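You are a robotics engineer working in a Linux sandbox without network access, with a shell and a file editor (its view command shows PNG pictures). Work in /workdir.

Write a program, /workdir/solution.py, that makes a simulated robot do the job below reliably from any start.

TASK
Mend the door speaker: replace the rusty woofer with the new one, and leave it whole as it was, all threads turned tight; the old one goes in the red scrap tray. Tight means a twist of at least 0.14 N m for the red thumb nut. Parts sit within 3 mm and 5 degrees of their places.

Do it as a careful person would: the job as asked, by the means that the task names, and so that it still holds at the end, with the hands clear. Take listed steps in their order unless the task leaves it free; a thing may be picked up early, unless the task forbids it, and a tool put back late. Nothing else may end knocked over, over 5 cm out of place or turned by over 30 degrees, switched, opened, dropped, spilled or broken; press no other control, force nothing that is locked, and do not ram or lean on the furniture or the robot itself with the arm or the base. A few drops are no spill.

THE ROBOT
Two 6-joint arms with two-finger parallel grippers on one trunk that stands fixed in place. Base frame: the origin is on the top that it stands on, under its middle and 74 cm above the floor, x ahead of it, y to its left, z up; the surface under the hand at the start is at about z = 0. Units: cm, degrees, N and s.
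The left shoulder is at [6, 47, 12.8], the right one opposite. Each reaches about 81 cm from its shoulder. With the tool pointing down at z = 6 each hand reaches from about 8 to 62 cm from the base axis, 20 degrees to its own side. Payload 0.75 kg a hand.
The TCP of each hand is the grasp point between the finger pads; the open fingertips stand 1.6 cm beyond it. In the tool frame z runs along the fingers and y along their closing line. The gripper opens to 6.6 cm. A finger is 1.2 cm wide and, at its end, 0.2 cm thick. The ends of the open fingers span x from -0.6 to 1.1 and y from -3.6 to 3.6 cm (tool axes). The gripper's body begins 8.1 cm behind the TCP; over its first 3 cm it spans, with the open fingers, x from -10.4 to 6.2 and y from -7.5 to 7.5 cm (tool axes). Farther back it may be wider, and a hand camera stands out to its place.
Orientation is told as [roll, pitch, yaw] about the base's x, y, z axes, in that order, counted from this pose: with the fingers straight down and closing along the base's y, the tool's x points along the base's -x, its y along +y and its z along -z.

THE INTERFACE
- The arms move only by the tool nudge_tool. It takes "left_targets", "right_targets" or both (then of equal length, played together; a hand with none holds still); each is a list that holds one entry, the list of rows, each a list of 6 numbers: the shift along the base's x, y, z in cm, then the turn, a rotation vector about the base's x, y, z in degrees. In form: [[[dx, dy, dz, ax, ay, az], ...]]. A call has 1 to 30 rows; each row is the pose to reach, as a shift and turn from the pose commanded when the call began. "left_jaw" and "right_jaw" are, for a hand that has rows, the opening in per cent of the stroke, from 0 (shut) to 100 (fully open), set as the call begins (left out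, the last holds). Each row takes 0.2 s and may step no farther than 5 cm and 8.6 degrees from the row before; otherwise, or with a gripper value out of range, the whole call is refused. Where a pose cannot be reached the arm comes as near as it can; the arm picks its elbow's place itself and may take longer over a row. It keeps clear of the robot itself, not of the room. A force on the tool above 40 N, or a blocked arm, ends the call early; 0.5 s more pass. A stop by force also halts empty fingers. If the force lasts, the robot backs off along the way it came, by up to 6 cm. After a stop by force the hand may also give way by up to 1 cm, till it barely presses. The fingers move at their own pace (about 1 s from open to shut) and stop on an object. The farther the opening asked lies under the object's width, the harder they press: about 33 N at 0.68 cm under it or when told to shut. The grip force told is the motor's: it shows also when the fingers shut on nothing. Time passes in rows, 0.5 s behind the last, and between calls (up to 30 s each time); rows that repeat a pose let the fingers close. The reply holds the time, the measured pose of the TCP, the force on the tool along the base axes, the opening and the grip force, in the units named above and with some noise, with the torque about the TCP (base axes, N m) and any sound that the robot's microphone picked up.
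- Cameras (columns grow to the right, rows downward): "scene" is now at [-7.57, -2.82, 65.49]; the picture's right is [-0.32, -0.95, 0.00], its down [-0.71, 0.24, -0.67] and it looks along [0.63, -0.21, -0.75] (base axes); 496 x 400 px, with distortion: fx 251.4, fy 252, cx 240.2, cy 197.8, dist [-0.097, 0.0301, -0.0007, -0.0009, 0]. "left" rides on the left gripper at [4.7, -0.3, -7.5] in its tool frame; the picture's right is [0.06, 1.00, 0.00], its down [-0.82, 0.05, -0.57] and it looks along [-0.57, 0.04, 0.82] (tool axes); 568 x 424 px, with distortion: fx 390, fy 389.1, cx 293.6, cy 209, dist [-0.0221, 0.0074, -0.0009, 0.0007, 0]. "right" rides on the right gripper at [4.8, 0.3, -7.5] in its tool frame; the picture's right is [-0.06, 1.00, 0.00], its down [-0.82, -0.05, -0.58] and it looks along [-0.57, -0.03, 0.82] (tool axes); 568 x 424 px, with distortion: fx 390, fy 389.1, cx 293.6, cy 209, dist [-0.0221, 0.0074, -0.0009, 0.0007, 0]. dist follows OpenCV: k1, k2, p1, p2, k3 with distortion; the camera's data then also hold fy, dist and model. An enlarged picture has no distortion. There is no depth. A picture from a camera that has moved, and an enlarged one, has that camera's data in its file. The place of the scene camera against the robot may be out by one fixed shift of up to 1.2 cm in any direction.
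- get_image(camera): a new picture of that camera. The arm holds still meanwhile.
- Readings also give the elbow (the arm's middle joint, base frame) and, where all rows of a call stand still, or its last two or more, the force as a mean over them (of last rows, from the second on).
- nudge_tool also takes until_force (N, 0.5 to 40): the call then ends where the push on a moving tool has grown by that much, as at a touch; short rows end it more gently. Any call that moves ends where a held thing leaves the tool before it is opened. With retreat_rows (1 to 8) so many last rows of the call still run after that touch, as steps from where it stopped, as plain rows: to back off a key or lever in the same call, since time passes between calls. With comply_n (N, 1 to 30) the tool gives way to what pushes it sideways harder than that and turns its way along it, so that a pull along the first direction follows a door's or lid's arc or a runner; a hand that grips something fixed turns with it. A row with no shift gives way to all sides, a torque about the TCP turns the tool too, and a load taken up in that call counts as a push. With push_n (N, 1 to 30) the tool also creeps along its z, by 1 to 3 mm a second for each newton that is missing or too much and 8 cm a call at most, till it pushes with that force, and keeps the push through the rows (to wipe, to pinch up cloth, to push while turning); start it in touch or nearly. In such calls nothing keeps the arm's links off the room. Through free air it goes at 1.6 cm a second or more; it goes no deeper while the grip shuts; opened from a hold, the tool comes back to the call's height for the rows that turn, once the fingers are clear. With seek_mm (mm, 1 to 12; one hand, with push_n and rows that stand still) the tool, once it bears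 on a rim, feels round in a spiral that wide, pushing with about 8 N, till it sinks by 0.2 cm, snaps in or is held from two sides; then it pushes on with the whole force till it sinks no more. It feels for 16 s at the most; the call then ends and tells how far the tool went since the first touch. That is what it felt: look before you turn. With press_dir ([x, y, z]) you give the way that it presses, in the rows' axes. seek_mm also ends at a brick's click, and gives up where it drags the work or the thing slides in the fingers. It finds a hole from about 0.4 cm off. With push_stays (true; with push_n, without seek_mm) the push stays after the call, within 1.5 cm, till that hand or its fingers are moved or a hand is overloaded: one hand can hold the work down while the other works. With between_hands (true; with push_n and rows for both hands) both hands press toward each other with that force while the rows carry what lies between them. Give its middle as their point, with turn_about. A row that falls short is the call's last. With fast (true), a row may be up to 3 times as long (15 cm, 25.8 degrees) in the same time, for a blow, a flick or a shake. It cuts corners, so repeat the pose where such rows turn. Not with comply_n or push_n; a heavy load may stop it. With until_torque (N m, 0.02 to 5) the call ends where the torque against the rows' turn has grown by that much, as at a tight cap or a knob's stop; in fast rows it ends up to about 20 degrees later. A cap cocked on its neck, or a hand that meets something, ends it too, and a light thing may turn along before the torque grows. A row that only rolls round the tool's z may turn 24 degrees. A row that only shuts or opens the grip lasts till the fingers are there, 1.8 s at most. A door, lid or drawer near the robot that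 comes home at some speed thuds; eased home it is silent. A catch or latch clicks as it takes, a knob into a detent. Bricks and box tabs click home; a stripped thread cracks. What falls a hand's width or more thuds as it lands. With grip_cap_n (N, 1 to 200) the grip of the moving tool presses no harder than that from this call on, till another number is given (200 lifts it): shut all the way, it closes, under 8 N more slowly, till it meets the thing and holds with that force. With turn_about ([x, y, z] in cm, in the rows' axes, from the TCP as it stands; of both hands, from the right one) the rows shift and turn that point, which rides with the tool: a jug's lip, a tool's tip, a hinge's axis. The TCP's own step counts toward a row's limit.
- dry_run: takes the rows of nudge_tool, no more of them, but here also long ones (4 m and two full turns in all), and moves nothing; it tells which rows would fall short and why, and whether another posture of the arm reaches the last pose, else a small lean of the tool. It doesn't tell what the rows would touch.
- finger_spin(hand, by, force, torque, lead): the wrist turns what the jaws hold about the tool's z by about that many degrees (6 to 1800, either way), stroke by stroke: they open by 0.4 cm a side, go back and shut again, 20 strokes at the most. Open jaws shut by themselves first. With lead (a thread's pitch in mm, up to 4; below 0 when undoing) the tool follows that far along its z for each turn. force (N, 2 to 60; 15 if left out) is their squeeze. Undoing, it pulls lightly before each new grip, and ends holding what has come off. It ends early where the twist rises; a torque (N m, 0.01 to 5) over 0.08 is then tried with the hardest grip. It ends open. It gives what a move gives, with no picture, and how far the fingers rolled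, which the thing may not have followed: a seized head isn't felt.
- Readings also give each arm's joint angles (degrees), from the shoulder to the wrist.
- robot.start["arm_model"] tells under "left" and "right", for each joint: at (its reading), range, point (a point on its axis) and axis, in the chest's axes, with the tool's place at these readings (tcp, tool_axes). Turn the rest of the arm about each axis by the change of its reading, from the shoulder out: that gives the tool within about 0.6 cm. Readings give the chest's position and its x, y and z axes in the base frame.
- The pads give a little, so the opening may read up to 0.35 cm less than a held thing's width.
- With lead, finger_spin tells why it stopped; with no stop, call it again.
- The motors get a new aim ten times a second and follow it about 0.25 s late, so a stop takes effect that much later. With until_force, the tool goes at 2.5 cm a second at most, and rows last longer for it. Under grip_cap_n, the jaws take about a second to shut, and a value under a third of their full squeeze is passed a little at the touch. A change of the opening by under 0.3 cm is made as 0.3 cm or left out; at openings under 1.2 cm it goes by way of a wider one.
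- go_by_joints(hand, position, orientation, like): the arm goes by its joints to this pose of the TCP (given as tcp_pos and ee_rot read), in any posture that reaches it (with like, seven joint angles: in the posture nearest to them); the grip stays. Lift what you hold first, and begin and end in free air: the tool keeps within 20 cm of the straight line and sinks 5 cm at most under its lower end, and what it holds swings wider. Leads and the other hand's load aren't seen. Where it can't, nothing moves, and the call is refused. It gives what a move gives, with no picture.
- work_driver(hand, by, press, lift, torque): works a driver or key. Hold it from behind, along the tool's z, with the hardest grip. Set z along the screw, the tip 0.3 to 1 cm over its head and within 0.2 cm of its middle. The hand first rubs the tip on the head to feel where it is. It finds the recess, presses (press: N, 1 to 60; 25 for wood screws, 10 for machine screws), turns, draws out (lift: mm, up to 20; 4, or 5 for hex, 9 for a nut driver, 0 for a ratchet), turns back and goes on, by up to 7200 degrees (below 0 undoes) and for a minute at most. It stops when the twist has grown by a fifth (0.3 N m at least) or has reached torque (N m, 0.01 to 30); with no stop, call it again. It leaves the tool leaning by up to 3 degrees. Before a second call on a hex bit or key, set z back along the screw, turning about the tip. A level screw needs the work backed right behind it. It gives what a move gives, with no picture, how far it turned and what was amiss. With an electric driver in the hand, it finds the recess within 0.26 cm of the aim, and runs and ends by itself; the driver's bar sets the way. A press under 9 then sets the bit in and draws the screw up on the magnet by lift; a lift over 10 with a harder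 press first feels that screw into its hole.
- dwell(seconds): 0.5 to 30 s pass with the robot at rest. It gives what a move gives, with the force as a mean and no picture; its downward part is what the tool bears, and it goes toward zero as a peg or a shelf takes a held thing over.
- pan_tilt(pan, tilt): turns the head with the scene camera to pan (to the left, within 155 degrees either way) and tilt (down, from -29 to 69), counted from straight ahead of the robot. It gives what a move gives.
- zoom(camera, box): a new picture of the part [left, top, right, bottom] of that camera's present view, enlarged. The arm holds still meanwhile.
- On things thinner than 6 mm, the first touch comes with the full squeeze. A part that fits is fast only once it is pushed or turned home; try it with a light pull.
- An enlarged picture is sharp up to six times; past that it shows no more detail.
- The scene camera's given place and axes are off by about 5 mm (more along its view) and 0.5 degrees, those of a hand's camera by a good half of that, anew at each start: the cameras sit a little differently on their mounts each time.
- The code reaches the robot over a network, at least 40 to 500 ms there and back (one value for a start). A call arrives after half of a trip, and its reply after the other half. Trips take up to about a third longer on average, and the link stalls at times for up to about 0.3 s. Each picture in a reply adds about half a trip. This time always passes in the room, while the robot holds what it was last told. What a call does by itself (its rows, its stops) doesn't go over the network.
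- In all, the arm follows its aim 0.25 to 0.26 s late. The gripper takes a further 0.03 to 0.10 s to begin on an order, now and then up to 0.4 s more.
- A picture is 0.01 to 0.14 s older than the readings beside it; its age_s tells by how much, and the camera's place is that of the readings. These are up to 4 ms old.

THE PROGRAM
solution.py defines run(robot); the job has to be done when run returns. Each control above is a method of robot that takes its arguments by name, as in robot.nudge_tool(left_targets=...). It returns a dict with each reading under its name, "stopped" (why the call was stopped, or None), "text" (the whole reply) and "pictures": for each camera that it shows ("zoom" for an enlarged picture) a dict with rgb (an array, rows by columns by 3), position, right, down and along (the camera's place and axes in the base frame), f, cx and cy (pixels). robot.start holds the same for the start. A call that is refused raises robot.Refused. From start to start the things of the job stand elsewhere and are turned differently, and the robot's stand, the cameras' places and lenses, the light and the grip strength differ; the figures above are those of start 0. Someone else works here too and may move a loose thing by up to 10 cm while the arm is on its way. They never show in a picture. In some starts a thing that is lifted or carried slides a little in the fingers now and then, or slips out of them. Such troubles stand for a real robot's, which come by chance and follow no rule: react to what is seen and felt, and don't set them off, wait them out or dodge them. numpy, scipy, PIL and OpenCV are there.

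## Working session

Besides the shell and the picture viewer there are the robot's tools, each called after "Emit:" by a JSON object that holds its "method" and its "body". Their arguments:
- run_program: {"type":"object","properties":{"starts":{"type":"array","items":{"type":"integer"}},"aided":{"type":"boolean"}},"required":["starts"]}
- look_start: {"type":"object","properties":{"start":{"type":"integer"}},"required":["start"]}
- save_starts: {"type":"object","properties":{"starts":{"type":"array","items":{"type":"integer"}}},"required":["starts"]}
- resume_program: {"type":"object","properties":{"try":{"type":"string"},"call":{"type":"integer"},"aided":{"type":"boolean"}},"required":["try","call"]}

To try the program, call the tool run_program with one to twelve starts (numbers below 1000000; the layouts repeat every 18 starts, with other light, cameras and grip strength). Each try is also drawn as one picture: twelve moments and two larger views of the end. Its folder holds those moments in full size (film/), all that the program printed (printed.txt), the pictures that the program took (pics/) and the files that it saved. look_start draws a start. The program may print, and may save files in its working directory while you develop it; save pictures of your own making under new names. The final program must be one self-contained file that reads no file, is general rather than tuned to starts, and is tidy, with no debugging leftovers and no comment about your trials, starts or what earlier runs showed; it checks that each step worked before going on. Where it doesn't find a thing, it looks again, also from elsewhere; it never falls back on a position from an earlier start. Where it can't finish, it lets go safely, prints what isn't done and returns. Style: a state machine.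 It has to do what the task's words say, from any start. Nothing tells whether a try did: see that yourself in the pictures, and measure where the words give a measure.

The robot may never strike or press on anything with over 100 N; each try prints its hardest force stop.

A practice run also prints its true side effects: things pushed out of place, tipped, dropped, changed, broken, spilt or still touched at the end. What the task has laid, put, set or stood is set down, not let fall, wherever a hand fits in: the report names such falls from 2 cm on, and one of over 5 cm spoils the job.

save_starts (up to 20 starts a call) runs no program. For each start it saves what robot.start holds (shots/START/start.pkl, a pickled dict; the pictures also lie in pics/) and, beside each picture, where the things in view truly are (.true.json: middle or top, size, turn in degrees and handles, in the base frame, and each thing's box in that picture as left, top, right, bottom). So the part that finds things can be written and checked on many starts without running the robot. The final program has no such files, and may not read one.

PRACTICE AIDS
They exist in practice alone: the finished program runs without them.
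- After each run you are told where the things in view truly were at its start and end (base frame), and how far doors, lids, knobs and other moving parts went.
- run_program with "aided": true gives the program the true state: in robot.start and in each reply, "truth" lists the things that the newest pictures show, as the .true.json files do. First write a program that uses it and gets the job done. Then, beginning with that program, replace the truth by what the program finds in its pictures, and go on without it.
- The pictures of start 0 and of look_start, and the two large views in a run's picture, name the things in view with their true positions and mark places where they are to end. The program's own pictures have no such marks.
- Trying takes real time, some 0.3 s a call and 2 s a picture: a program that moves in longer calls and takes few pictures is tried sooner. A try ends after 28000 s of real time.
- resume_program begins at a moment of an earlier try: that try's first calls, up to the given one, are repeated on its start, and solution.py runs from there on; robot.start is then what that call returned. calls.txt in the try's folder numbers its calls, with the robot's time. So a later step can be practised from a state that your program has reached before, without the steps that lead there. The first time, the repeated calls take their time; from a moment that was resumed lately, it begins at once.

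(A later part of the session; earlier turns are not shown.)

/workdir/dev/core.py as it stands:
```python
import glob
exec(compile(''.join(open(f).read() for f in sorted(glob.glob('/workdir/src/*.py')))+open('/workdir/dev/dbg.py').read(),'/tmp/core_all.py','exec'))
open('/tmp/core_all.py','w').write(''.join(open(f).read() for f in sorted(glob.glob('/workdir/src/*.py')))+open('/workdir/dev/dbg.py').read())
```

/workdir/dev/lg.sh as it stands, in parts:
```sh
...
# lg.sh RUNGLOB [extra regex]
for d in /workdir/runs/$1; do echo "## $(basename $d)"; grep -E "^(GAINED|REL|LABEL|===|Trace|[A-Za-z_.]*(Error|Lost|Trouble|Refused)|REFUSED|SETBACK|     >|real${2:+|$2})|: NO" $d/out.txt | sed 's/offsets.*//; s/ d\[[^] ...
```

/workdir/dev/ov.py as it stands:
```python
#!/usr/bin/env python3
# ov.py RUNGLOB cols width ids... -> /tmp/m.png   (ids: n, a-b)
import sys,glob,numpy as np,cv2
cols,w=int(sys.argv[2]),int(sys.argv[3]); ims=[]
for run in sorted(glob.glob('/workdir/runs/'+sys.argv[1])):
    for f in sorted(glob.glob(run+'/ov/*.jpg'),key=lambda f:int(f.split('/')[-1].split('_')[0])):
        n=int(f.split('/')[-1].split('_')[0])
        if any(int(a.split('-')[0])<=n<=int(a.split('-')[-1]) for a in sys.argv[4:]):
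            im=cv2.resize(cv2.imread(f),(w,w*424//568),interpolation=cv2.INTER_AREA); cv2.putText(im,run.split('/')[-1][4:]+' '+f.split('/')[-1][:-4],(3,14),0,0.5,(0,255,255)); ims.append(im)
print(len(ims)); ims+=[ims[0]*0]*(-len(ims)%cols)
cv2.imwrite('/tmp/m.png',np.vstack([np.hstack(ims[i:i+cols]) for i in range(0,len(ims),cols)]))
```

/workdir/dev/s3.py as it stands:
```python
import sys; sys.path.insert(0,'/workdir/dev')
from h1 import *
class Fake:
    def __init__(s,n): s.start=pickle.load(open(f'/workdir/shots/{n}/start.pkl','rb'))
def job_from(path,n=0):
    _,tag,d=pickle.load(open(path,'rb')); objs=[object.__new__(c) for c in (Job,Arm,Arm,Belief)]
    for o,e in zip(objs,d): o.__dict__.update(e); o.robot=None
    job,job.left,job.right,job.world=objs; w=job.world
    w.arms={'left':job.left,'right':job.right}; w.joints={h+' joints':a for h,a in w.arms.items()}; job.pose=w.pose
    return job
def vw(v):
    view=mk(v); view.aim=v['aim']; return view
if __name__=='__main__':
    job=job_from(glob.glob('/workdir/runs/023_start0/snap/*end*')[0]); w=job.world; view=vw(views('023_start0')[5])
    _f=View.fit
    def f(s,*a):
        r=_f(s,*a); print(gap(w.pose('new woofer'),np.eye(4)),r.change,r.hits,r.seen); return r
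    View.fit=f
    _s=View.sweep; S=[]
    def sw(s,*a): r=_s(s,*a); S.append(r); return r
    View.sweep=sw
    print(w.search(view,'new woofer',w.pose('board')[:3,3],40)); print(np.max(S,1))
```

View /workdir/start0/pics/000_scene.png

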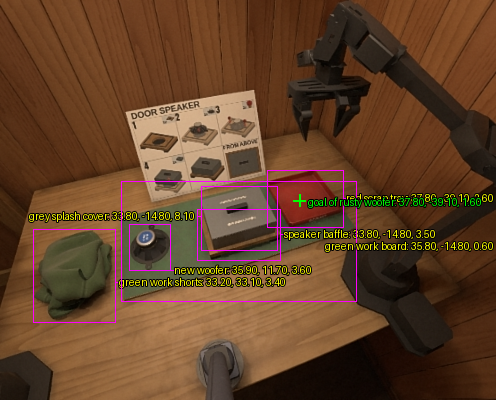

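View /workdir/runs/023_start7/film.png

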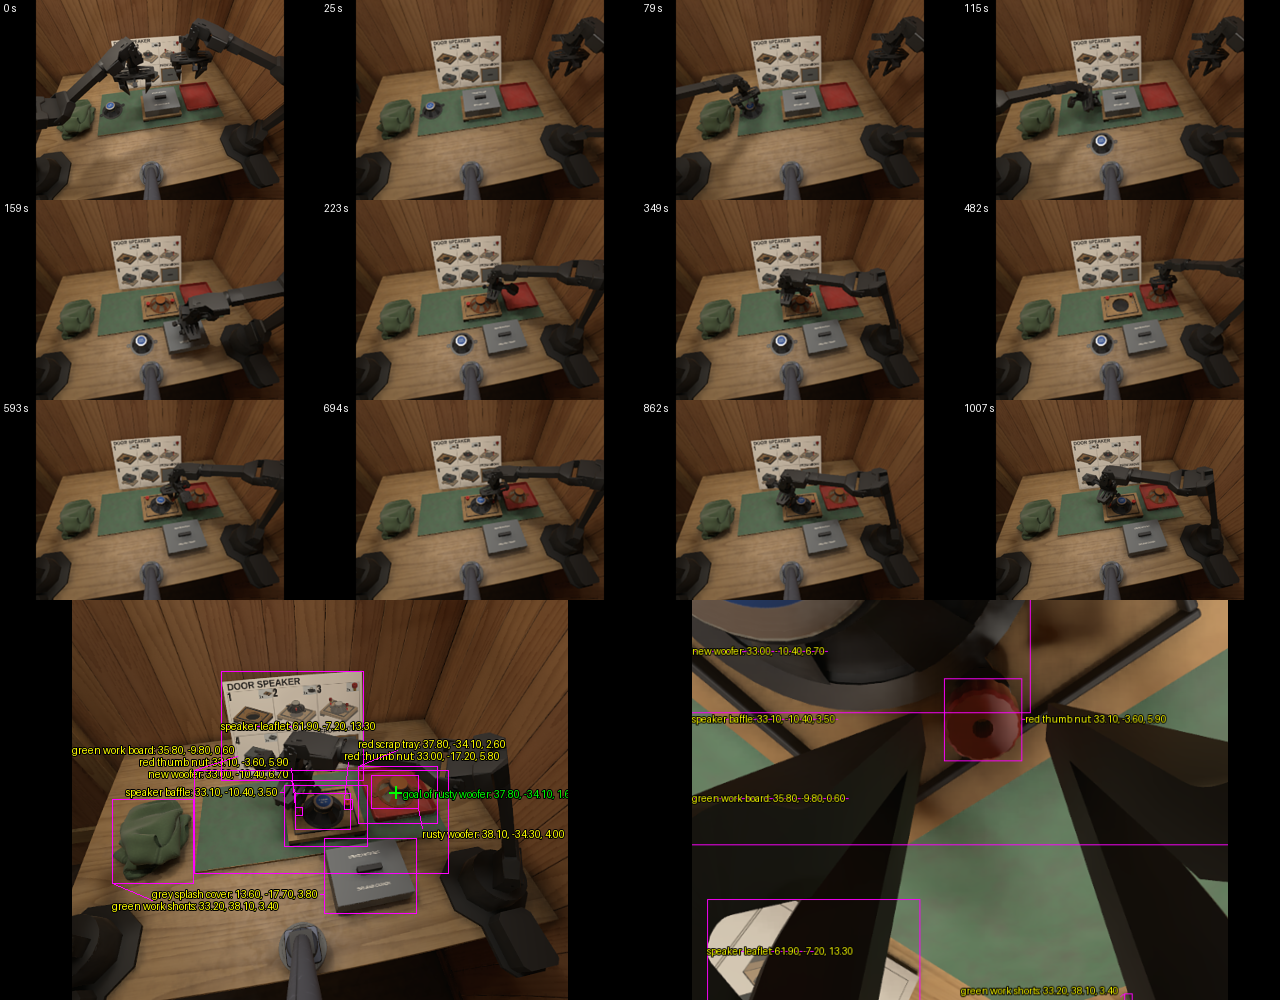

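```bash
cd /workdir && cat runs/023_start7/printed.txt | tail -5; sed -n '/=== uncover/,/=== undo/p' runs/023_start7/out.txt | sed 's/offsets.*//; s/ d\[[^]]*\]//g; s/  */ /g' | grep -v '^ miss' | cut -c1-230; dev/ov.py 023_start7 3 560 60-86
```

```text
=== uncover call 50 t 100.8 
 51 t102.8 nudge_ l {'rows': 2, 'to': [-0.0, 0.06, 1.6, -0.1, -0.02, 0.11], 'left_jaw': 99.99999999999999} p [14.9, 2.62, 10.52] [0.0, -1.8, 2.1] F [1.0, 0.0, -5.4] Tz -0.05 w 6.55 0.0 
 52 t108.3 nudge_ l {'rows': 24, 'to': [18.72, 6.06, 6.67, -25.37, 25.5, 85.76], 'left_jaw': 99.99999999999999} p [33.61, 8.3, 17.51] [0.0, 28.5, 91.0] F [6.8, -8.7, 0.5] Tz -0.14 w 6.55 0.0 
 53 t110.7 nudge_ l {'rows': 8, 'to': [0.13, -5.58, -10.03, 1.26, 0.92, -0.98]} p [33.51, 3.22, 8.9] [-0.1, 28.3, 90.8] F [-5.0, 6.6, 1.8] Tz -0.14 w 6.55 0.0 
 see 54 left baffle: ok 208/218 -> [ 33.75 -10.14 1.2 -0.01 -0.03 -90.02]
 55 t113.6 nudge_ l {'rows': 8, 'to': [0.12, -1.34, -2.27, -0.19, 0.29, 0.17], 'left_jaw': 0.0} p [33.71, 1.99, 6.58] [0.5, 28.4, 91.3] F [-5.1, 7.6, 0.7] Tz -0.15 w 0.0 24.8 
 56 t114.8 nudge_ l {'rows': 2, 'to': [-0.43, 0.2, -0.61, 0.33, -0.01, -0.02]} p [33.56, 1.83, 6.34] [-0.2, 28.6, 90.9] F [3.3, -2.6, 4.1] Tz -0.06 w 0.0 24.2 
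 57 t121.2 nudge_ r {'rows': 28, 'to': [6.49, 33.2, -11.55, 1.15, 4.25, -90.25], 'right_jaw': 60.6060606060606} p [33.44, -8.47, 17.0] [-0.6, 1.3, -88.9] F [-4.1, -5.7, -0.2] Tz 0.05 w 4.0 0.0 
 see 58 right baffle: ok 98/123 97/123 -> [ 33.72 -10.16 1.2 -0.02 -0.03 -90.06]
 59 t123.6 nudge_ r {'rows': 5, 'to': [0.1, -0.23, -2.9, -0.23, 0.25, -0.0]} p [33.46, -8.52, 14.4] [-0.7, 1.3, -88.9] F [-0.1, 1.4, 4.1] Tz -0.04 w 4.0 0.0 
 see 60 right baffle: ok 98/119 99/118 -> [ 33.71 -10.16 1.2 -0.02 -0.03 -90.06]
 61 t126.0 nudge_ r {'rows': 5, 'to': [0.05, 0.02, -2.13, 0.11, -0.08, -0.13]} p [33.56, -8.43, 12.37] [-0.7, 1.3, -88.9] F [1.8, 0.7, 4.4] Tz -0.04 w 4.0 0.0 
 62 t127.2 nudge_ r {'rows': 2, 'to': [-0.25, 0.01, -0.32, -0.18, 0.13, -0.08]} p [33.43, -8.57, 11.81] [-0.9, 1.1, -88.9] F [1.8, 2.4, 3.7] Tz 0.05 w 4.0 0.0 
 63 t128.8 nudge_ l {'rows': 4, 'to': [0.24, -0.97, -0.25, -0.47, 0.11, 0.16]} p [33.63, 1.25, 5.68] [0.1, 28.5, 90.9] F [-6.4, 9.4, 0.3] Tz -0.06 w 0.0 25.1 
 64 t132.2 nudge_ l {'rows': 13, 'to': [0.0, 0.0, 0.0, 0.0, 0.0, 0.0], 'push_n': 20, 'press_dir': [0, 0, -1], 'push_stays': True} p [35.0, 0.82, 5.48] [-2.0, 31.5, 91.0] F [1.0, 10.2, 24.9] Tz -0.15 w 0.0 24.6 
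 65 t133.7 nudge_ r {'rows': 2, 'to': [0.0, 0.0, 0.0, 0.0, 0.0, 0.0], 'right_jaw': 0.0} p [33.54, -8.59, 11.6] [-0.6, 1.1, -89.0] F [0.0, -2.7, 1.2] Tz 0.0 w 1.33 33.5 
 66 t135.3 nudge_ r {'rows': 4, 'to': [0.0, 0.0, 1.2, 0.0, 0.0, 0.0]} p [33.49, -8.67, 11.91] [-1.1, 0.4, -89.1] F [-1.6, -4.2, -8.3] Tz -0.03 w 1.33 33.1 
 > heard: pop
 67 t136.8 nudge_ r {'rows': 4, 'to': [0.0, 0.0, 1.2, 0.0, 0.0, 0.0]} p [33.31, -8.82, 12.74] [-1.9, -0.4, -89.0] F [-3.4, -3.0, -5.7] Tz 0.0 w 1.33 32.8 
 68 t138.4 nudge_ r {'rows': 4, 'to': [0.0, 0.0, 1.2, 0.0, 0.0, 0.0]} p [33.32, -8.69, 13.77] [-1.9, -0.5, -88.9] F [-0.8, -2.9, -6.5] Tz 0.06 w 1.33 33.4 
 69 t141.4 nudge_ l {'rows': 11, 'to': [-1.36, 5.67, 9.45, 2.38, 1.06, -0.58]} p [32.03, 6.52, 9.89] [2.8, 25.2, 91.4] F [1.4, -2.5, -6.5] Tz 0.11 w 0.0 24.5 
 see 70 right cover: ok 44/48 -> right hand [-0.91 -0.03 7.53 -0.02 0.74 0.48]
 see 72 scene baffle: ok 231/365 237/364 -> [ 33.73 -10.17 1.2 -0.02 -0.03 -90.08]
 73 t144.2 nudge_ l {'rows': 2, 'to': [-1.09, 1.22, -1.3, 2.71, 2.27, -0.01]} p [31.28, 7.56, 9.23] [4.6, 22.9, 92.5] F [8.0, -8.5, -2.0] Tz 0.12 w 0.0 24.9 
 74 t150.3 nudge_ l {'rows': 27, 'to': [-5.82, 36.56, 16.15, 25.32, -21.86, -85.77]} p [25.62, 44.09, 26.33] [4.5, -4.3, 4.1] F [1.8, -0.2, -6.5] Tz -0.01 w 0.0 24.6 
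=== park cover call 74 t 150.3 
 75 t152.1 nudge_ r {'rows': 5, 'to': [-0.18, -0.25, 4.65, 0.64, -0.47, 0.22]} p [33.19, -8.67, 17.79] [-1.9, -0.2, -88.7] F [0.3, 0.7, -6.6] Tz 0.03 w 1.33 32.7 
 76 t156.1 nudge_ r {'rows': 16, 'to': [-14.08, -5.54, -1.31, -0.28, 0.35, -0.0]} p [19.2, -14.04, 17.87] [-1.3, -0.1, -88.9] F [5.1, 10.8, 0.7] Tz 0.01 w 1.33 32.7 
 77 t159.1 nudge_ r {'rows': 11, 'to': [-6.09, -2.26, -7.99, 0.41, 0.29, -0.09]} p [13.0, -16.69, 10.19] [-0.9, 0.2, -88.9] F [1.7, 9.3, -1.1] Tz 0.0 w 1.33 33.3 
 78 t160.5 nudge_ r {'rows': 3, 'to': [0.12, 0.06, -2.42, -1.41, 0.48, -0.07]} p [13.21, -16.6, 8.65] [-1.2, 0.6, -89.2] F [0.7, 0.3, 2.3] Tz -0.04 w 1.33 33.2 
 see 79 right cover: ok 40/48 38/46 -> right hand [-0.91 -0.02 7.52 -0. 0.76 0.34]
 see 79 right board: NO 0/0 0/0 -> [ 35.77 -10.1 -0.01 0.01 0. -90.07]
 80 t162.6 nudge_ r {'rows': 4, 'to': [-0.05, 0.03, -0.98, -0.27, -0.38, -0.05]} p [13.07, -16.51, 7.63] [-0.9, 0.3, -89.2] F [0.6, -1.2, 1.4] Tz 0.0 w 1.33 33.4 
 81 t163.9 nudge_ r {'rows': 3, 'to': [0.06, -0.05, -0.47, 0.11, 0.18, -0.03]} p [13.1, -16.54, 7.28] [-0.7, 0.6, -89.2] F [-0.2, 1.3, 5.8] Tz 0.02 w 1.33 32.8 
 82 t164.9 nudge_ r {'rows': 1, 'to': [0.04, 0.23, 0.69, 1.1, -0.55, 0.01]} p [13.14, -16.55, 7.27] [-0.8, 0.6, -89.2] F [0.9, 4.2, 0.8] Tz 0.03 w 1.33 33.5 
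 83 t166.5 nudge_ r {'rows': 2, 'to': [0.0, 0.0, 0.0, 0.0, 0.0, 0.0], 'right_jaw': 27.727272727272727} p [13.13, -16.56, 7.27] [-0.8, 0.6, -89.2] F [0.3, 3.6, 0.1] Tz -0.02 w 1.84 0.1 
 84 t167.9 nudge_ r {'rows': 2, 'to': [0.0, 0.0, 0.0, 0.0, 0.0, 0.0], 'right_jaw': 60.6060606060606} p [13.13, -16.57, 7.26] [-0.8, 0.6, -89.2] F [-0.1, 1.9, -0.3] Tz 0.0 w 4.03 0.0 
 85 t170.0 nudge_ r {'rows': 7, 'to': [-0.02, 0.07, 5.14, 0.99, -0.16, 0.55]} p [13.08, -16.45, 11.81] [-0.8, 0.9, -88.5] F [-0.6, 0.7, -6.6] Tz -0.01 w 4.03 0.0 
 see 86 right cover: ok 100/122 100/122 -> [ 13.46 -17.91 -0.01 -0. -0. -89.78]
=== decide call 86 t 170.0 
=== undo call 86 t 170.0 
5
```

View /tmp/m.png

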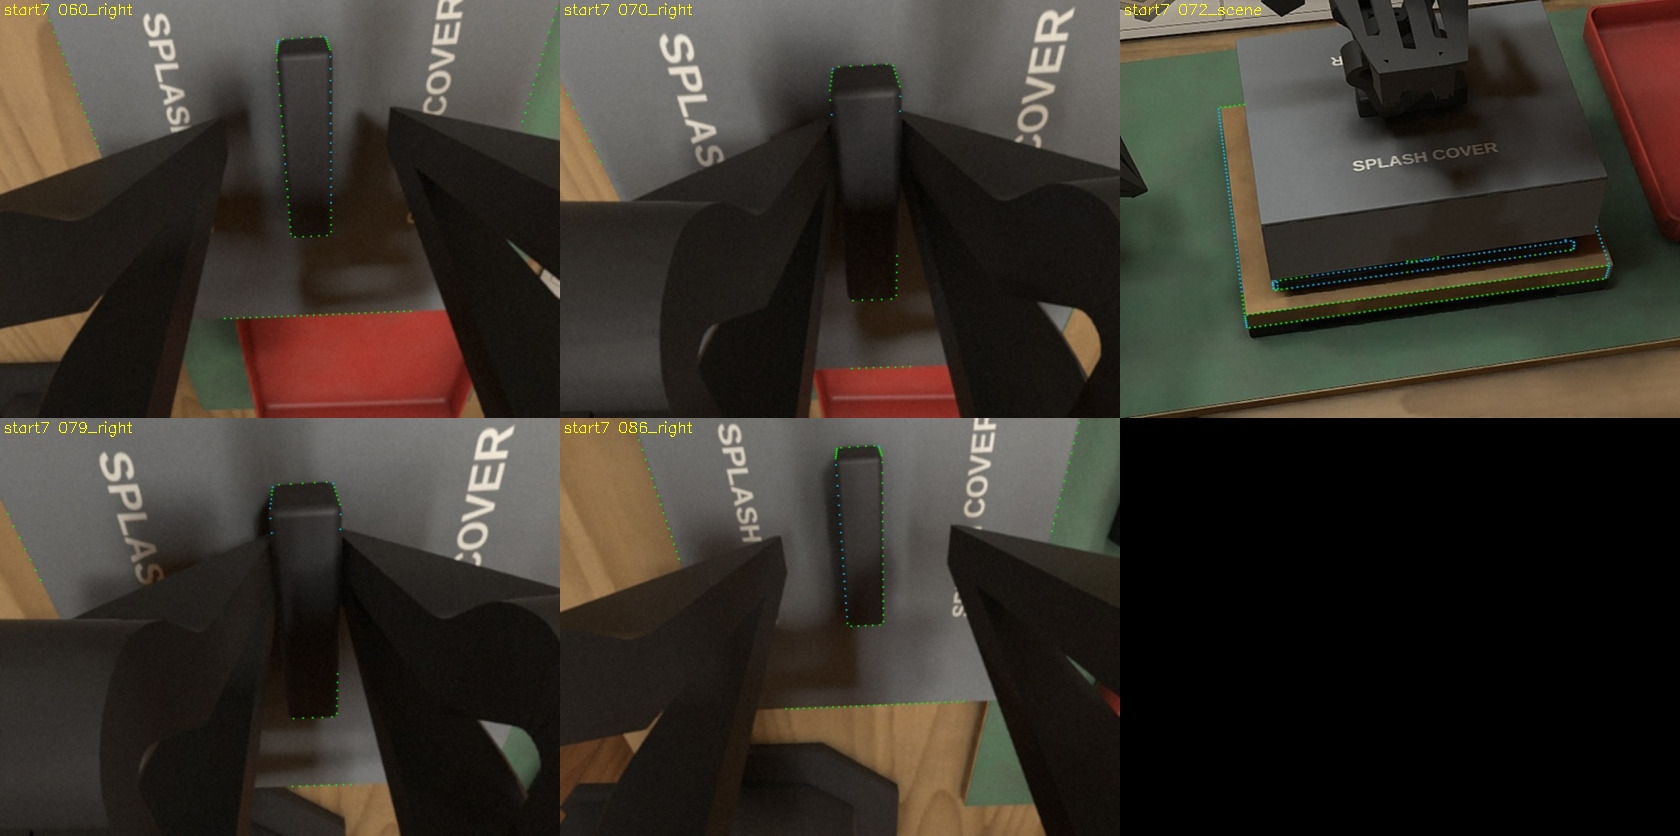

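```bash
cd /workdir && awk '/^ 49[5-9] |^ 50[0-9] |^ 51[0-9] /{p=1} /^ 520 /{p=0} p' runs/023_start7/out.txt | sed 's/ d\[[^]]*\]//g; s/  */ /g; s/nudge_ r //' | cut -c1-210
```

```text
 495 t879.0 {'rows': 2, 'to': [0.0, 0.0, 0.0, 0.03, 0.16, -3.0]} p [33.12, -3.2, 7.24] [1.3, -0.1, 10.6] F [-0.3, -1.8, -0.2] Tz 0.02 w 2.02 33.1 
 496 t880.2 {'rows': 2, 'to': [0.0, 0.0, 0.0, 0.03, 0.16, -3.0]} p [33.12, -3.2, 7.24] [1.3, 0.0, 7.4] F [-1.6, -1.7, 0.3] Tz 0.05 w 2.02 33.0 
 497 t881.4 {'rows': 2, 'to': [0.0, 0.0, 0.0, 0.03, 0.16, -3.0]} p [33.12, -3.2, 7.24] [1.3, 0.1, 4.3] F [-0.8, -1.3, -0.7] Tz 0.05 w 2.02 33.2 
 498 t882.5 {'rows': 2, 'to': [0.0, 0.0, 0.0, 0.03, 0.16, -3.0]} p [33.12, -3.2, 7.24] [1.4, 0.3, 1.7] F [-3.0, -6.8, -0.8] Tz 0.05 w 2.02 33.1 
 499 t883.7 {'rows': 2, 'to': [0.0, 0.0, 0.0, 0.03, 0.16, -3.0]} p [33.12, -3.2, 7.24] [1.4, 0.4, -1.6] F [4.9, 9.4, 3.1] Tz 0.04 w 2.02 33.4 
REL tight False left nut [-0. 0. 0.37 -0. 0. 0. ] [([33.4, -3.3, 6.2], 132.0, 0), ([33.2, -10.1, 3.5], -91.0, 0)]
 500 t885.1 {'rows': 2, 'to': [0.0, 0.0, 0.0, 0.0, 0.0, 0.0], 'right_jaw': 48.484848484848484} p [33.1, -3.2, 7.23] [1.4, 0.4, -1.6] F [4.2, 7.3, 0.9] Tz 0.0 w 3.24 0.1 
 501 t888.3 {'rows': 12, 'to': [0.0, -0.01, -0.2, 1.43, 7.02, -134.78]} p [33.0, -3.14, 6.7] [-1.6, 1.0, -137.0] F [5.6, 9.3, 1.8] Tz -0.02 w 3.24 0.1 
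 see 502 right baffle: ok 257/321 260/321 -> [ 33.21 -10.49 1.22 0.08 -0.29 -91.61]
 503 t890.3 {'rows': 2, 'to': [0.14, 0.04, 0.14, 0.24, -0.1, 0.55]} p [33.1, -3.19, 6.7] [-1.8, 1.0, -136.5] F [-0.8, -0.9, -3.1] Tz -0.03 w 3.24 0.1 
 miss [ 0.04 -0.03 -0.56 0.36 0.06 0.49] dq [-0.16 0. -1.16 -0.02 1.42 -0.16] e [-0.16 0.1 0.92 0.28 -1.28 -0.75]
 504 t891.4 {'rows': 2, 'to': [-0.16, 0.16, 0.3, 0.01, 0.08, -0.74]} p [33.06, -3.22, 6.8] [-1.6, 0.8, -137.0] F [-1.7, -3.9, -4.9] Tz 0.0 w 3.24 0.0 
 miss [-0.02 -0.05 -0.46 0.16 -0.01 -0.06] dq [ 0.13 0. -1.1 -0.26 1.47 0.66] e [-0.05 0.02 0.87 0.09 -1.03 -0.03]
 505 t892.6 {'rows': 2, 'to': [-0.2, -0.3, -0.0, -0.94, 0.48, 0.01]} p [32.8, -3.43, 6.95] [-1.4, -0.2, -136.9] F [-2.1, -3.2, -3.4] Tz 0.03 w 3.24 0.1 
 miss [-0.27 -0.26 -0.31 -0.63 0.58 0.08] dq [ 0.05 -0. -0.92 -0.1 1.09 0.09] e [ 0.04 0. 0.61 0.16 0.23 -0.07]
 506 t893.8 {'rows': 2, 'to': [0.36, -0.03, 0.04, 0.32, -0.37, -0.35]} p [32.98, -3.45, 7.03] [-1.4, 0.1, -137.1] F [1.4, 2.7, -0.9] Tz 0.02 w 3.24 0.1 
 miss [-0.07 -0.26 -0.25 -0.34 0.3 -0.13] dq [-0.03 -0. -0.65 -0.15 -0.09 0.07] e [-0.12 -0.09 0.65 0.07 -0.11 -0.01]
 507 t895.3 {'rows': 2, 'to': [0.0, 0.0, 0.0, 0.0, 0.0, 0.0], 'right_jaw': 0.0} p [32.92, -3.4, 7.06] [-1.5, 0.1, -137.0] F [-3.8, -4.4, -0.3] Tz -0.05 w 2.09 33.1 
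 508 t903.7 {'rows': 30, 'to': [-0.56, -0.44, -0.78, -1.28, -0.49, 29.65], 'until_torque': 0.1} p [32.42, -3.91, 6.96] [-1.1, -0.2, -107.3] F [-6.2, -9.5, 0.2] Tz 0.06 w 2.09 33.5 
 509 t905.0 {'rows': 2, 'to': [0.0, 0.0, 0.0, 0.0, 0.0, 0.0], 'right_jaw': 48.484848484848484} p [32.55, -3.83, 6.96] [-1.2, 0.2, -107.5] F [0.7, 3.1, 0.8] Tz 0.03 w 3.17 0.0 
 510 t906.5 {'rows': 3, 'to': [0.22, 0.19, -0.67, -0.38, 0.14, 0.14]} p [32.69, -3.71, 6.84] [-1.1, 0.2, -107.5] F [-7.5, -9.9, -0.4] Tz 0.01 w 3.17 0.0 
 miss [-0.34 -0.47 -0.36 -0.9 0.41 -0. ] dq [-0.11 0.74 -1.75 0.03 0.01 -0.12] e [ 0.09 -0.32 1.26 -0.13 0.04 0.13]
 511 t907.8 {'rows': 3, 'to': [0.38, 0.52, 0.41, 1.45, -0.78, -0.02]} p [33.2, -3.09, 7.2] [-0.8, 1.7, -107.5] F [-1.9, -3.5, 1.6] Tz 0.02 w 3.17 0.1 
 miss [ 0.16 0.14 -0. 0.05 -0.06 0.01] dq [-0.09 0. -0.71 0.12 -0.75 -0.12] e [-0.06 0.38 -0.65 -0.03 0.2 -0.05]
 512 t911.8 {'rows': 16, 'to': [-0.1, -0.05, 0.72, 0.51, 1.35, -30.06]} p [33.18, -3.14, 7.4] [-1.5, 1.0, -138.0] F [1.7, 1.3, 1.9] Tz -0.03 w 3.17 0.1 
 see 513 right baffle: ok 266/320 265/319 -> [ 33.16 -10.61 1.22 0.11 -0.29 -91.32]
 514 t913.8 {'rows': 2, 'to': [-0.3, -0.5, -0.42, -1.16, 0.9, -0.34]} p [32.95, -3.49, 7.14] [-1.3, 0.0, -137.9] F [-1.6, -1.7, -0.7] Tz 0.02 w 3.17 0.0 
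 miss [-0.03 -0.17 -0.1 -0.4 0.28 0.06] dq [-0.05 -0. 0.26 0.03 0.4 -0.06] e [-0.09 0.08 0.05 0.02 0.36 -0.14]
 515 t915.0 {'rows': 2, 'to': [-0.09, 0.25, 0.01, 0.39, -0.26, -0.1]} p [32.91, -3.36, 7.12] [-1.3, 0.2, -137.9] F [0.2, -0.1, 1.2] Tz 0.0 w 3.17 0.0 
 miss [-0.05 -0. -0.02 -0.14 0.05 0.05] dq [ 0.08 -0. -0. -0.02 -0.34 0.13] e [ 0.06 0.06 -0.06 -0.03 0.15 0.02]
 516 t916.3 {'rows': 2, 'to': [0.0, 0.0, 0.0, 0.0, 0.0, 0.0], 'right_jaw': 0.0} p [33.02, -3.4, 7.1] [-1.2, 0.4, -138.0] F [5.4, 6.1, 6.1] Tz -0.04 w 2.05 32.9 
 517 t925.5 {'rows': 30, 'to': [0.24, -0.03, 0.19, -0.02, -1.84, 30.52], 'until_torque': 0.1} p [32.98, -3.42, 7.1] [-0.6, 1.1, -107.2] F [-2.1, -1.7, -3.5] Tz 0.1 w 2.05 32.9 
 518 t926.8 {'rows': 2, 'to': [0.0, 0.0, 0.0, 0.0, 0.0, 0.0], 'right_jaw': 48.484848484848484} p [32.98, -3.41, 7.11] [-0.7, 1.1, -107.3] F [-2.9, -4.2, -2.0] Tz -0.03 w 3.17 0.0 
 519 t930.9 {'rows': 16, 'to': [-0.04, -0.01, 0.1, 0.41, 1.32, -29.91]} p [33.02, -3.52, 7.11] [-1.0, 0.6, -137.8] F [-3.2, -6.2, -1.8] Tz -0.01 w 3.17 0.1 
 see 520 right baffle: ok 259/322 259/322 -> [ 33.12 -10.66 1.22 0.14 -0.28 -91.22]
 521 t933.0 {'rows': 2, 'to': [0.0, 0.0, 0.0, 0.0, 0.0, 0.0], 'right_jaw': 0.0} p [32.97, -3.42, 7.19] [-1.1, 0.6, -137.5] F [-0.6, -1.0, 0.2] Tz 0.04 w 2.09 33.2 
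 522 t939.8 {'rows': 30, 'to': [-0.01, -0.01, -0.01, -0.4, -1.54, 30.02], 'until_torque': 0.1} p [32.93, -3.46, 7.24] [-0.6, 1.1, -107.2] F [-4.7, -7.0, 0.0] Tz 0.0 w 2.09 33.4 
 523 t941.2 {'rows': 2, 'to': [0.0, 0.0, 0.0, 0.0, 0.0, 0.0], 'right_jaw': 48.484848484848484} p [32.99, -3.39, 7.32] [-0.5, 1.3, -107.2] F [-3.0, -4.5, -0.9] Tz -0.02 w 3.17 0.1 
 524 t945.1 {'rows': 16, 'to': [0.02, 0.03, 0.22, 0.6, 1.33, -29.93]} p [32.94, -3.42, 7.19] [-1.1, 0.8, -137.8] F [-3.3, -5.1, -2.9] Tz -0.04 w 3.17 0.0 
 see 525 right baffle: ok 263/319 265/319 -> [ 33.09 -10.69 1.23 0.16 -0.27 -91.13]
 526 t947.0 {'rows': 2, 'to': [-0.1, -0.15, -0.55, 0.1, 0.5, -0.2]} p [32.92, -3.38, 7.13] [-1.5, 0.8, -137.5] F [2.6, 5.2, 3.1] Tz -0.01 w 3.17 0.0 
 miss [ 0.04 0.02 0.03 -0.07 0.1 0.06] dq [-0.2 0. 0.27 0.37 -0.56 -0.29] e [-0.05 0.14 -0.32 0.05 0.29 -0.11]
 527 t948.4 {'rows': 2, 'to': [0.0, 0.0, 0.0, 0.0, 0.0, 0.0], 'right_jaw': 0.0} p [33.01, -3.41, 7.09] [-1.6, 1.0, -137.5] F [3.5, 6.8, 5.2] Tz 0.0 w 2.05 33.0 
 528 t956.8 {'rows': 30, 'to': [0.14, 0.13, 0.23, 0.05, -2.0, 29.86], 'until_torque': 0.1} p [32.9, -3.42, 7.02] [-0.6, 1.9, -107.3] F [-0.6, -0.8, -3.0] Tz 0.07 w 2.05 33.0 
 529 t958.1 {'rows': 2, 'to': [0.0, 0.0, 0.0, 0.0, 0.0, 0.0], 'right_jaw': 48.484848484848484} p [32.91, -3.41, 7.03] [-0.6, 1.9, -107.5] F [-3.3, -4.7, -1.1] Tz 0.08 w 3.17 0.1 
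 530 t962.1 {'rows': 16, 'to': [-0.1, 0.0, 0.03, 0.58, 1.51, -29.75]} p [32.92, -3.45, 6.99] [-1.5, 1.3, -138.0] F [-2.3, -5.9, -2.4] Tz -0.03 w 3.17 0.0 
 see 531 right baffle: ok 247/313 249/314 -> [ 33.05 -10.72 1.23 0.19 -0.28 -90.97]
 532 t964.4 {'rows': 2, 'to': [0.0, 0.0, 0.0, 0.0, 0.0, 0.0], 'right_jaw': 0.0} p [32.93, -3.44, 7.04] [-1.4, 1.3, -137.6] F [-4.1, -8.2, -0.3] Tz -0.07 w 2.05 33.0 
 533 t971.2 {'rows': 30, 'to': [0.02, -0.03, -0.08, -0.62, -1.89, 29.96], 'until_torque': 0.1} p [32.91, -3.41, 6.97] [-0.3, 2.1, -106.9] F [-3.5, -4.3, 0.3] Tz 0.12 w 2.05 33.4 
 534 t973.4 {'rows': 2, 'to': [0.0, 0.0, 0.0, 0.0, 0.0, 0.0], 'right_jaw': 48.484848484848484} p [32.92, -3.4, 6.97] [-0.3, 2.1, -107.0] F [-0.5, 1.5, -0.3] Tz 0.01 w 3.24 0.1 
 535 t974.6 {'rows': 2, 'to': [0.01, 0.0, 0.0, 0.16, 0.19, 0.44]} p [32.92, -3.4, 6.97] [-0.3, 2.1, -107.0] F [0.2, -0.8, -0.2] Tz 0.03 w 3.24 0.0 
 miss [ 0.07 0.03 0. -0.02 -0.39 -0.01] dq [-0.09 0. 0. 0.36 0.2 -0.19] e [ 0.09 -0. 0. -0.36 -0.2 0.19]
 536 t975.7 {'rows': 2, 'to': [-0.07, -0.03, -0.0, 0.02, 0.39, 0.03]} p [32.89, -3.38, 6.98] [-0.8, 2.2, -107.0] F [-0.6, 2.1, -0.8] Tz -0.03 w 3.24 0.1 
 miss [0.04 0.05 0.01 0.23 0.06 0. ] dq [-0.09 0. 0. 0.36 0.2 -0.19] e [-0.07 0.02 -0.05 0.18 -0.13 -0.13]
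 537 t976.9 {'rows': 2, 'to': [-0.16, 0.02, -0.01, -0.39, -0.22, -0.09]} p [32.83, -3.45, 6.97] [-0.8, 2.0, -107.0] F [-0.5, -1.8, -1.5] Tz 0.0 w 3.24 0.1 
 miss [-0.02 -0.02 -0.01 0.04 0.06 0. ] dq [ 0.06 0. -0. -0.13 0.19 0.1 ] e [-0.02 -0.05 0.09 0.07 -0.05 -0.05]
 538 t980.9 {'rows': 16, 'to': [0.1, 0.02, 0.03, 0.88, 1.77, -30.47]} p [32.8, -3.42, 6.88] [-1.9, 1.4, -138.0] F [-0.6, -1.3, -1.1] Tz -0.04 w 3.24 0.0 
 see 539 right baffle: ok 255/311 257/312 -> [ 33.03 -10.73 1.23 0.19 -0.29 -90.97]
 540 t982.8 {'rows': 2, 'to': [0.1, -0.03, -0.92, -1.44, 0.71, -0.33]} p [32.9, -3.47, 6.72] [-1.3, 0.6, -137.8] F [-7.4, -11.3, -0.8] Tz 0.02 w 3.24 0.1 
 miss [ 0.1 -0.06 -0.24 -0.28 0.02 0.16] dq [-0.06 0.57 -1.18 -0.2 1.39 -0.01] e [-0.08 0.32 -0.09 -0.13 0.02 -0.21]
 541 t984.0 {'rows': 2, 'to': [-0.24, 0.15, 0.22, -0.03, 0.25, -0.12]} p [32.93, -3.4, 6.91] [-1.3, 0.5, -137.9] F [-3.7, -7.8, -0.5] Tz 0.04 w 3.24 0.0 
 miss [ 0.11 0.02 -0.02 0. -0.09 0.02] dq [ 0.07 0. -0.42 0.1 0.57 0.18] e [-0.07 0.13 -0.17 -0.08 -0.01 -0.07]
 542 t985.2 {'rows': 2, 'to': [-0.11, -0.01, -0.0, -0.11, 0.16, -0.03]} p [32.86, -3.35, 6.9] [-1.3, 0.5, -137.8] F [-2.5, -3.6, 0.5] Tz 0.02 w 3.24 0.0 
 miss [ 0.04 0.06 -0.01 0.11 -0.16 0.13] dq [ 0.07 -0. 0. 0.08 0.18 0.08] e [ 0.03 0.02 -0.01 -0.08 -0.18 -0.09]
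 543 t986.6 {'rows': 2, 'to': [0.0, 0.0, 0.0, 0.0, 0.0, 0.0], 'right_jaw': 0.0} p [32.86, -3.48, 6.92] [-1.1, 0.2, -138.3] F [-4.0, -6.2, 2.7] Tz -0.08 w 2.05 32.2 
 544 t988.6 {'rows': 30, 'to': [0.26, -0.17, 0.66, 0.4, -1.97, 30.66], 'until_torque': 0.1} p [32.88, -3.47, 6.92] [-1.1, -0.4, -168.6] F [-0.4, 1.0, 1.7] Tz -0.24 w 2.02 32.9 stopped in row 5 (right hand): the
 > stopped in row 5 (right hand): the torque grew by the amount asked; the commanded pose is now the measured one
REL bear 0.07 left nut [ 0. 0. 0. 0. -0. 0.] [([33.1, -3.6, 5.9], -4.0, 0), ([33.1, -10.4, 3.5], -91.0, 0)]
 545 t990.0 {'rows': 2, 'to': [0.0, 0.0, 0.0, 0.0, 0.0, 0.0], 'right_jaw': 48.484848484848484} p [32.88, -3.46, 6.92] [-1.2, -0.3, -167.4] F [0.9, 0.5, 0.0] Tz -0.02 w 3.24 0.0 
 546 t992.3 {'rows': 8, 'to': [0.0, 0.01, 0.0, 1.05, 6.2, -133.62]} p [32.8, -3.46, 6.55] [1.4, -0.8, 59.6] F [5.6, 7.5, 1.6] Tz 0.03 w 3.24 0.0 
 see 547 right baffle: ok 153/191 152/191 -> [ 33.05 -10.75 1.21 0.14 -0.31 -91.05]
 548 t994.3 {'rows': 2, 'to': [0.06, 0.13, 0.29, 0.21, -0.18, 1.81]} p [32.84, -3.44, 6.51] [1.3, -1.0, 60.7] F [-0.3, -2.1, -4.0] Tz -0.07 w 3.24 0.0 
 miss [-0.03 -0.01 -0.37 0.42 -0.11 1.15] dq [ 0. 0. -0.65 -0.14 0.89 0.04] e [-0.04 -0.14 0.98 0.16 -1.23 -1.25]
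 549 t995.5 {'rows': 2, 'to': [-0.01, 0.04, 0.08, -0.04, -0.14, -0.15]} p [32.82, -3.47, 6.55] [1.3, -0.9, 60.7] F [-1.6, -3.7, -4.7] Tz -0.04 w 3.24 0.0 
 miss [-0.05 -0.04 -0.33 0.18 0.03 1.04] dq [ 0.03 -0. -0.73 -0.15 0.94 1.13] e [-0.03 -0.03 0.7 0.15 -0.78 -1.12]
 550 t996.6 {'rows': 2, 'to': [0.04, -0.03, -0.02, -0.08, -0.12, 0.03]} p [32.83, -3.46, 6.59] [1.3, -0.9, 60.7] F [-1.7, -3.5, -3.9] Tz -0.09 w 3.24 0.2 
 miss [-0.04 -0.02 -0.29 0.16 0.04 1.04] dq [ 0.03 -0. -0.66 -0.15 0.75 1.12] e [-0.03 0.01 0.57 0.15 -0.67 -1.13]
 551 t997.8 {'rows': 2, 'to': [0.0, 0.0, 0.01, -0.05, -0.08, 0.05]} p [32.87, -3.47, 6.66] [1.3, -1.0, 60.7] F [-1.3, -2.0, -3.6] Tz -0.05 w 3.24 0.0 
 miss [ 0. -0.04 -0.23 0.26 -0.01 1.04] dq [ 0.03 -0. -0.59 -0.15 0.69 1.13] e [-0.08 -0.08 0.6 0.15 -0.71 -1.17]
 552 t999.1 {'rows': 2, 'to': [0.0, 0.0, 0.0, 0.0, 0.0, 0.0], 'right_jaw': 0.0} p [32.91, -3.48, 6.68] [1.2, -1.0, 60.7] F [0.5, 0.6, 0.5] Tz 0.0 w 2.05 32.9 
 553 t1000.3 {'rows': 2, 'to': [0.0, 0.0, 0.0, 0.05, 0.15, -3.0]} p [32.9, -3.48, 6.68] [1.1, -1.0, 59.0] F [0.5, 0.6, 0.4] Tz 0.26 w 2.05 32.7 
 554 t1001.5 {'rows': 2, 'to': [0.0, 0.0, 0.0, 0.05, 0.15, -3.0]} p [32.9, -3.49, 6.68] [1.0, -0.9, 56.1] F [2.8, 3.4, -1.0] Tz 0.35 w 2.05 33.6 
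 555 t1002.6 {'rows': 2, 'to': [0.0, 0.0, 0.0, 0.05, 0.15, -3.0]} p [32.9, -3.49, 6.68] [1.0, -0.9, 53.3] F [0.4, -0.1, -0.3] Tz 0.35 w 2.09 32.8 
REL tight True left nut [ 0. -0. 0. -0. -0. -0.] [([33.1, -3.6, 5.9], -9.0, 0), ([33.1, -10.4, 3.5], -91.0, 0)]
 556 t1003.6 {'rows': 1, 'to': [-0.07, -0.17, -0.61, 0.12, -0.0, 2.92]} p [32.91, -3.49, 6.68] [1.3, -1.3, 53.7] F [6.1, 10.8, 7.2] Tz -0.24 w 2.09 33.2 
 557 t1004.9 {'rows': 2, 'to': [0.0, 0.0, 0.0, 0.0, 0.0, 0.0], 'right_jaw': 48.484848484848484} p [32.9, -3.51, 6.64] [1.3, -1.3, 54.7] F [4.2, 7.3, 1.9] Tz 0.01 w 3.17 0.1 
 558 t1006.7 {'rows': 5, 'to': [-0.06, 0.06, 4.29, 1.65, -0.88, 1.52]} p [32.78, -3.51, 9.35] [1.5, -2.0, 56.1] F [-0.4, 0.2, -6.4] Tz 0.0 w 3.17 0.0 
 miss [-0.12 -0.02 -0.29 0.67 -0.26 1.28] dq [-0. -1.41 -3.42 0.01 4.83 -0.02] e [ 0.03 -0.56 1.54 0.19 -1.65 -1.32]
=== decide call 558 t 1006.7 offsets [ 0.01 0.01 -0.33 -1.56 1.28 1.37] [-0.46 -0.05 -0.08 2.29 -0.42 -3.11]
=== close call 558 t 1006.7 offsets [ 0.01 0.01 -0.33 -1.56 1.28 1.37] [-0.46 -0.05 -0.08 2.29 -0.42 -3.11]
=== end call 558 t 1006.7 offsets [ 0.01 0.01 -0.33 -1.56 1.28 1.37] [-0.46 -0.05 -0.08 2.29 -0.42 -3.11]
real 1492.1602540016174 cpu 49.810860841
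```

```bash
cd /workdir && cat dev/k5.py | head -60; cat dev/k6.py dev/k7.py
```

```text
import sys,pickle; sys.path.insert(0,'/workdir/dev')
from core import *
class R: pass
def ev(run,side,g2,Q,Rr,verbose=False):
    st=int(run.split('start')[1]); r=R(); r.start=pickle.load(open(f'/workdir/shots/{st%18}/start.pkl','rb')); a=Arm(r,side)
    log=[x for x in pickle.load(open(f'/workdir/runs/{run}/log.pkl','rb')) if side+'_targets' in x[2]]
    a.note(log[0][3]); cmd=a.chain(a.q-a.slack(a.q)[0])[0]; var=np.ones(6); extra=np.zeros(6); E=[]
    for n,_,k,rep in log[1:]:
        if 'push_n' in k: break
        q0=a.q.copy(); rows=np.array(k[side+'_targets'][0]); q=q0.copy(); c=a.solve_for(cmd,q0); head=np.zeros(6)
        for row in rows:
            T=frame(cmd[:3,3]+row[:3],turn(row[3:])@cmd[:3,:3]); c=a.solve_for(T,c); sag,band=a.slack(q); band=band+extra
            qn=np.clip(q,c+sag-band,c+sag+band); head=np.where(abs(qn-q)>0.02,np.sign(qn-q),head); q=qn
        a.note(rep); cmd=T; e=a.q-q
        roll=abs(a.q[5]-q0[5])>100 and len(rows)<20
        if not roll and rows.any():
            E.append(np.r_[e,abs(a.q-q0).max()<1.5])
            sure=(head*(a.q-q0)>0.4); var=var+Q**2; g=sure*var/(var+Rr**2); ec=e.clip(-2*np.sqrt(var+Rr**2),2*np.sqrt(var+Rr**2))
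            cmd=a.chain(c+g*ec)[0]; extra-=g2*sure*head*ec*(var<0.1); var=var*(1-g)
            if verbose: print(n,'dq',a.q-q0,'e',e,'extra',extra)
    return np.array(E)[3:],extra
for g2,Q,Rr in ((0,0.02,0.25),(0,0.07,0.25),(0,0.15,0.25),(0,0.4,0.25),(0.1,0.07,0.25),(0.2,0.07,0.25),(0.1,0.15,0.25)):
    out=[ev(run,s,g2,Q,Rr) for run,s in (('019_start0','right'),('014_start1','right'),('014_start7','right'),('014_start7','left'))]
    E=np.vstack([o[0] for o in out]); sm=E[:,6]>0
    print(g2,Q,Rr,'small',np.abs(E[sm,:6]).mean(0),'large',np.abs(E[~sm,:6]).mean(0),'p95',np.percentile(np.abs(E[:,:6]),95,axis=0),out[0][1])
for run in ('019_start0','014_start1','014_start7'):
    D=pickle.load(open(f'/workdir/runs/{run}/drives.pkl','rb')); e=np.array([d[5]-d[2]-d[3] for d in D]); sm=np.array([abs(d[3]).max()<1.5 for d in D])
    print('old',run,'small',np.abs(e[sm]).mean(0),'large',np.abs(e[~sm]).mean(0),'p95',np.percentile(np.abs(e),95,axis=0))
import sys; sys.path.insert(0,'/workdir/dev')
from s3 import *
for run in sys.argv[1:]:
    L={n:(name,k,r) for n,name,k,r in pickle.load(open(f'/workdir/runs/{run}/log.pkl','rb'))}; D=[]
    for n,v in views(run).items():
        if v['cam']!='right' or n-1 not in L or L[n-1][0]!='nudge_tool' or 'right_targets' not in L[n-1][1]: continue
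        k,r=L[n-1][1:]; R=Rotation.from_euler('xyz',r['right_ee_rot'],degrees=True).as_matrix()
        g=gap(v['arms']['right'][1],frame(r['right_tcp_pos'],R)@DOWN); D.append(g)
        if run.startswith('024'): print(n,len(k['right_targets'][0]),np.round(k['right_targets'][0][-1],2),g)
    D=np.array(D); print(run,len(D),'rms',np.sqrt((D**2).mean(0)),'median',np.median(abs(D),0),'mean',D.mean(0))
import sys; sys.path.insert(0,'/workdir/dev')
from s3 import *
def rd(r,h): return frame(r[h+'_tcp_pos'],Rotation.from_euler('xyz',r[h+'_ee_rot'],degrees=True).as_matrix())@DOWN
for s in (0,7,1,2,3):
    st=Fake(s).start; M=inv(rd(st,'right'))@View('r',st['pictures']['right']).told; print(s,gap(M,np.eye(4)))
run=sys.argv[1]; st=Fake(int(run.split('start')[1])).start; M0=inv(rd(st,'right'))@View('r',st['pictures']['right']).told
L={n:(name,k,r) for n,name,k,r in pickle.load(open(f'/workdir/runs/{run}/log.pkl','rb'))}
for i,(n,v) in enumerate(views(run).items()):
    if v['cam']!='right' or n-1 not in L or L[n-1][0]!='nudge_tool' or (i%3 and n>100): continue
    r=L[n-1][2]; T=v['told']@inv(M0); print(n,r['right_tcp_pos'],r['right_ee_rot'],r['right_grip_width'],'base',gap(T,rd(r,'right')),'tool',gap(inv(rd(r,'right'))@T,np.eye(4)))
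```

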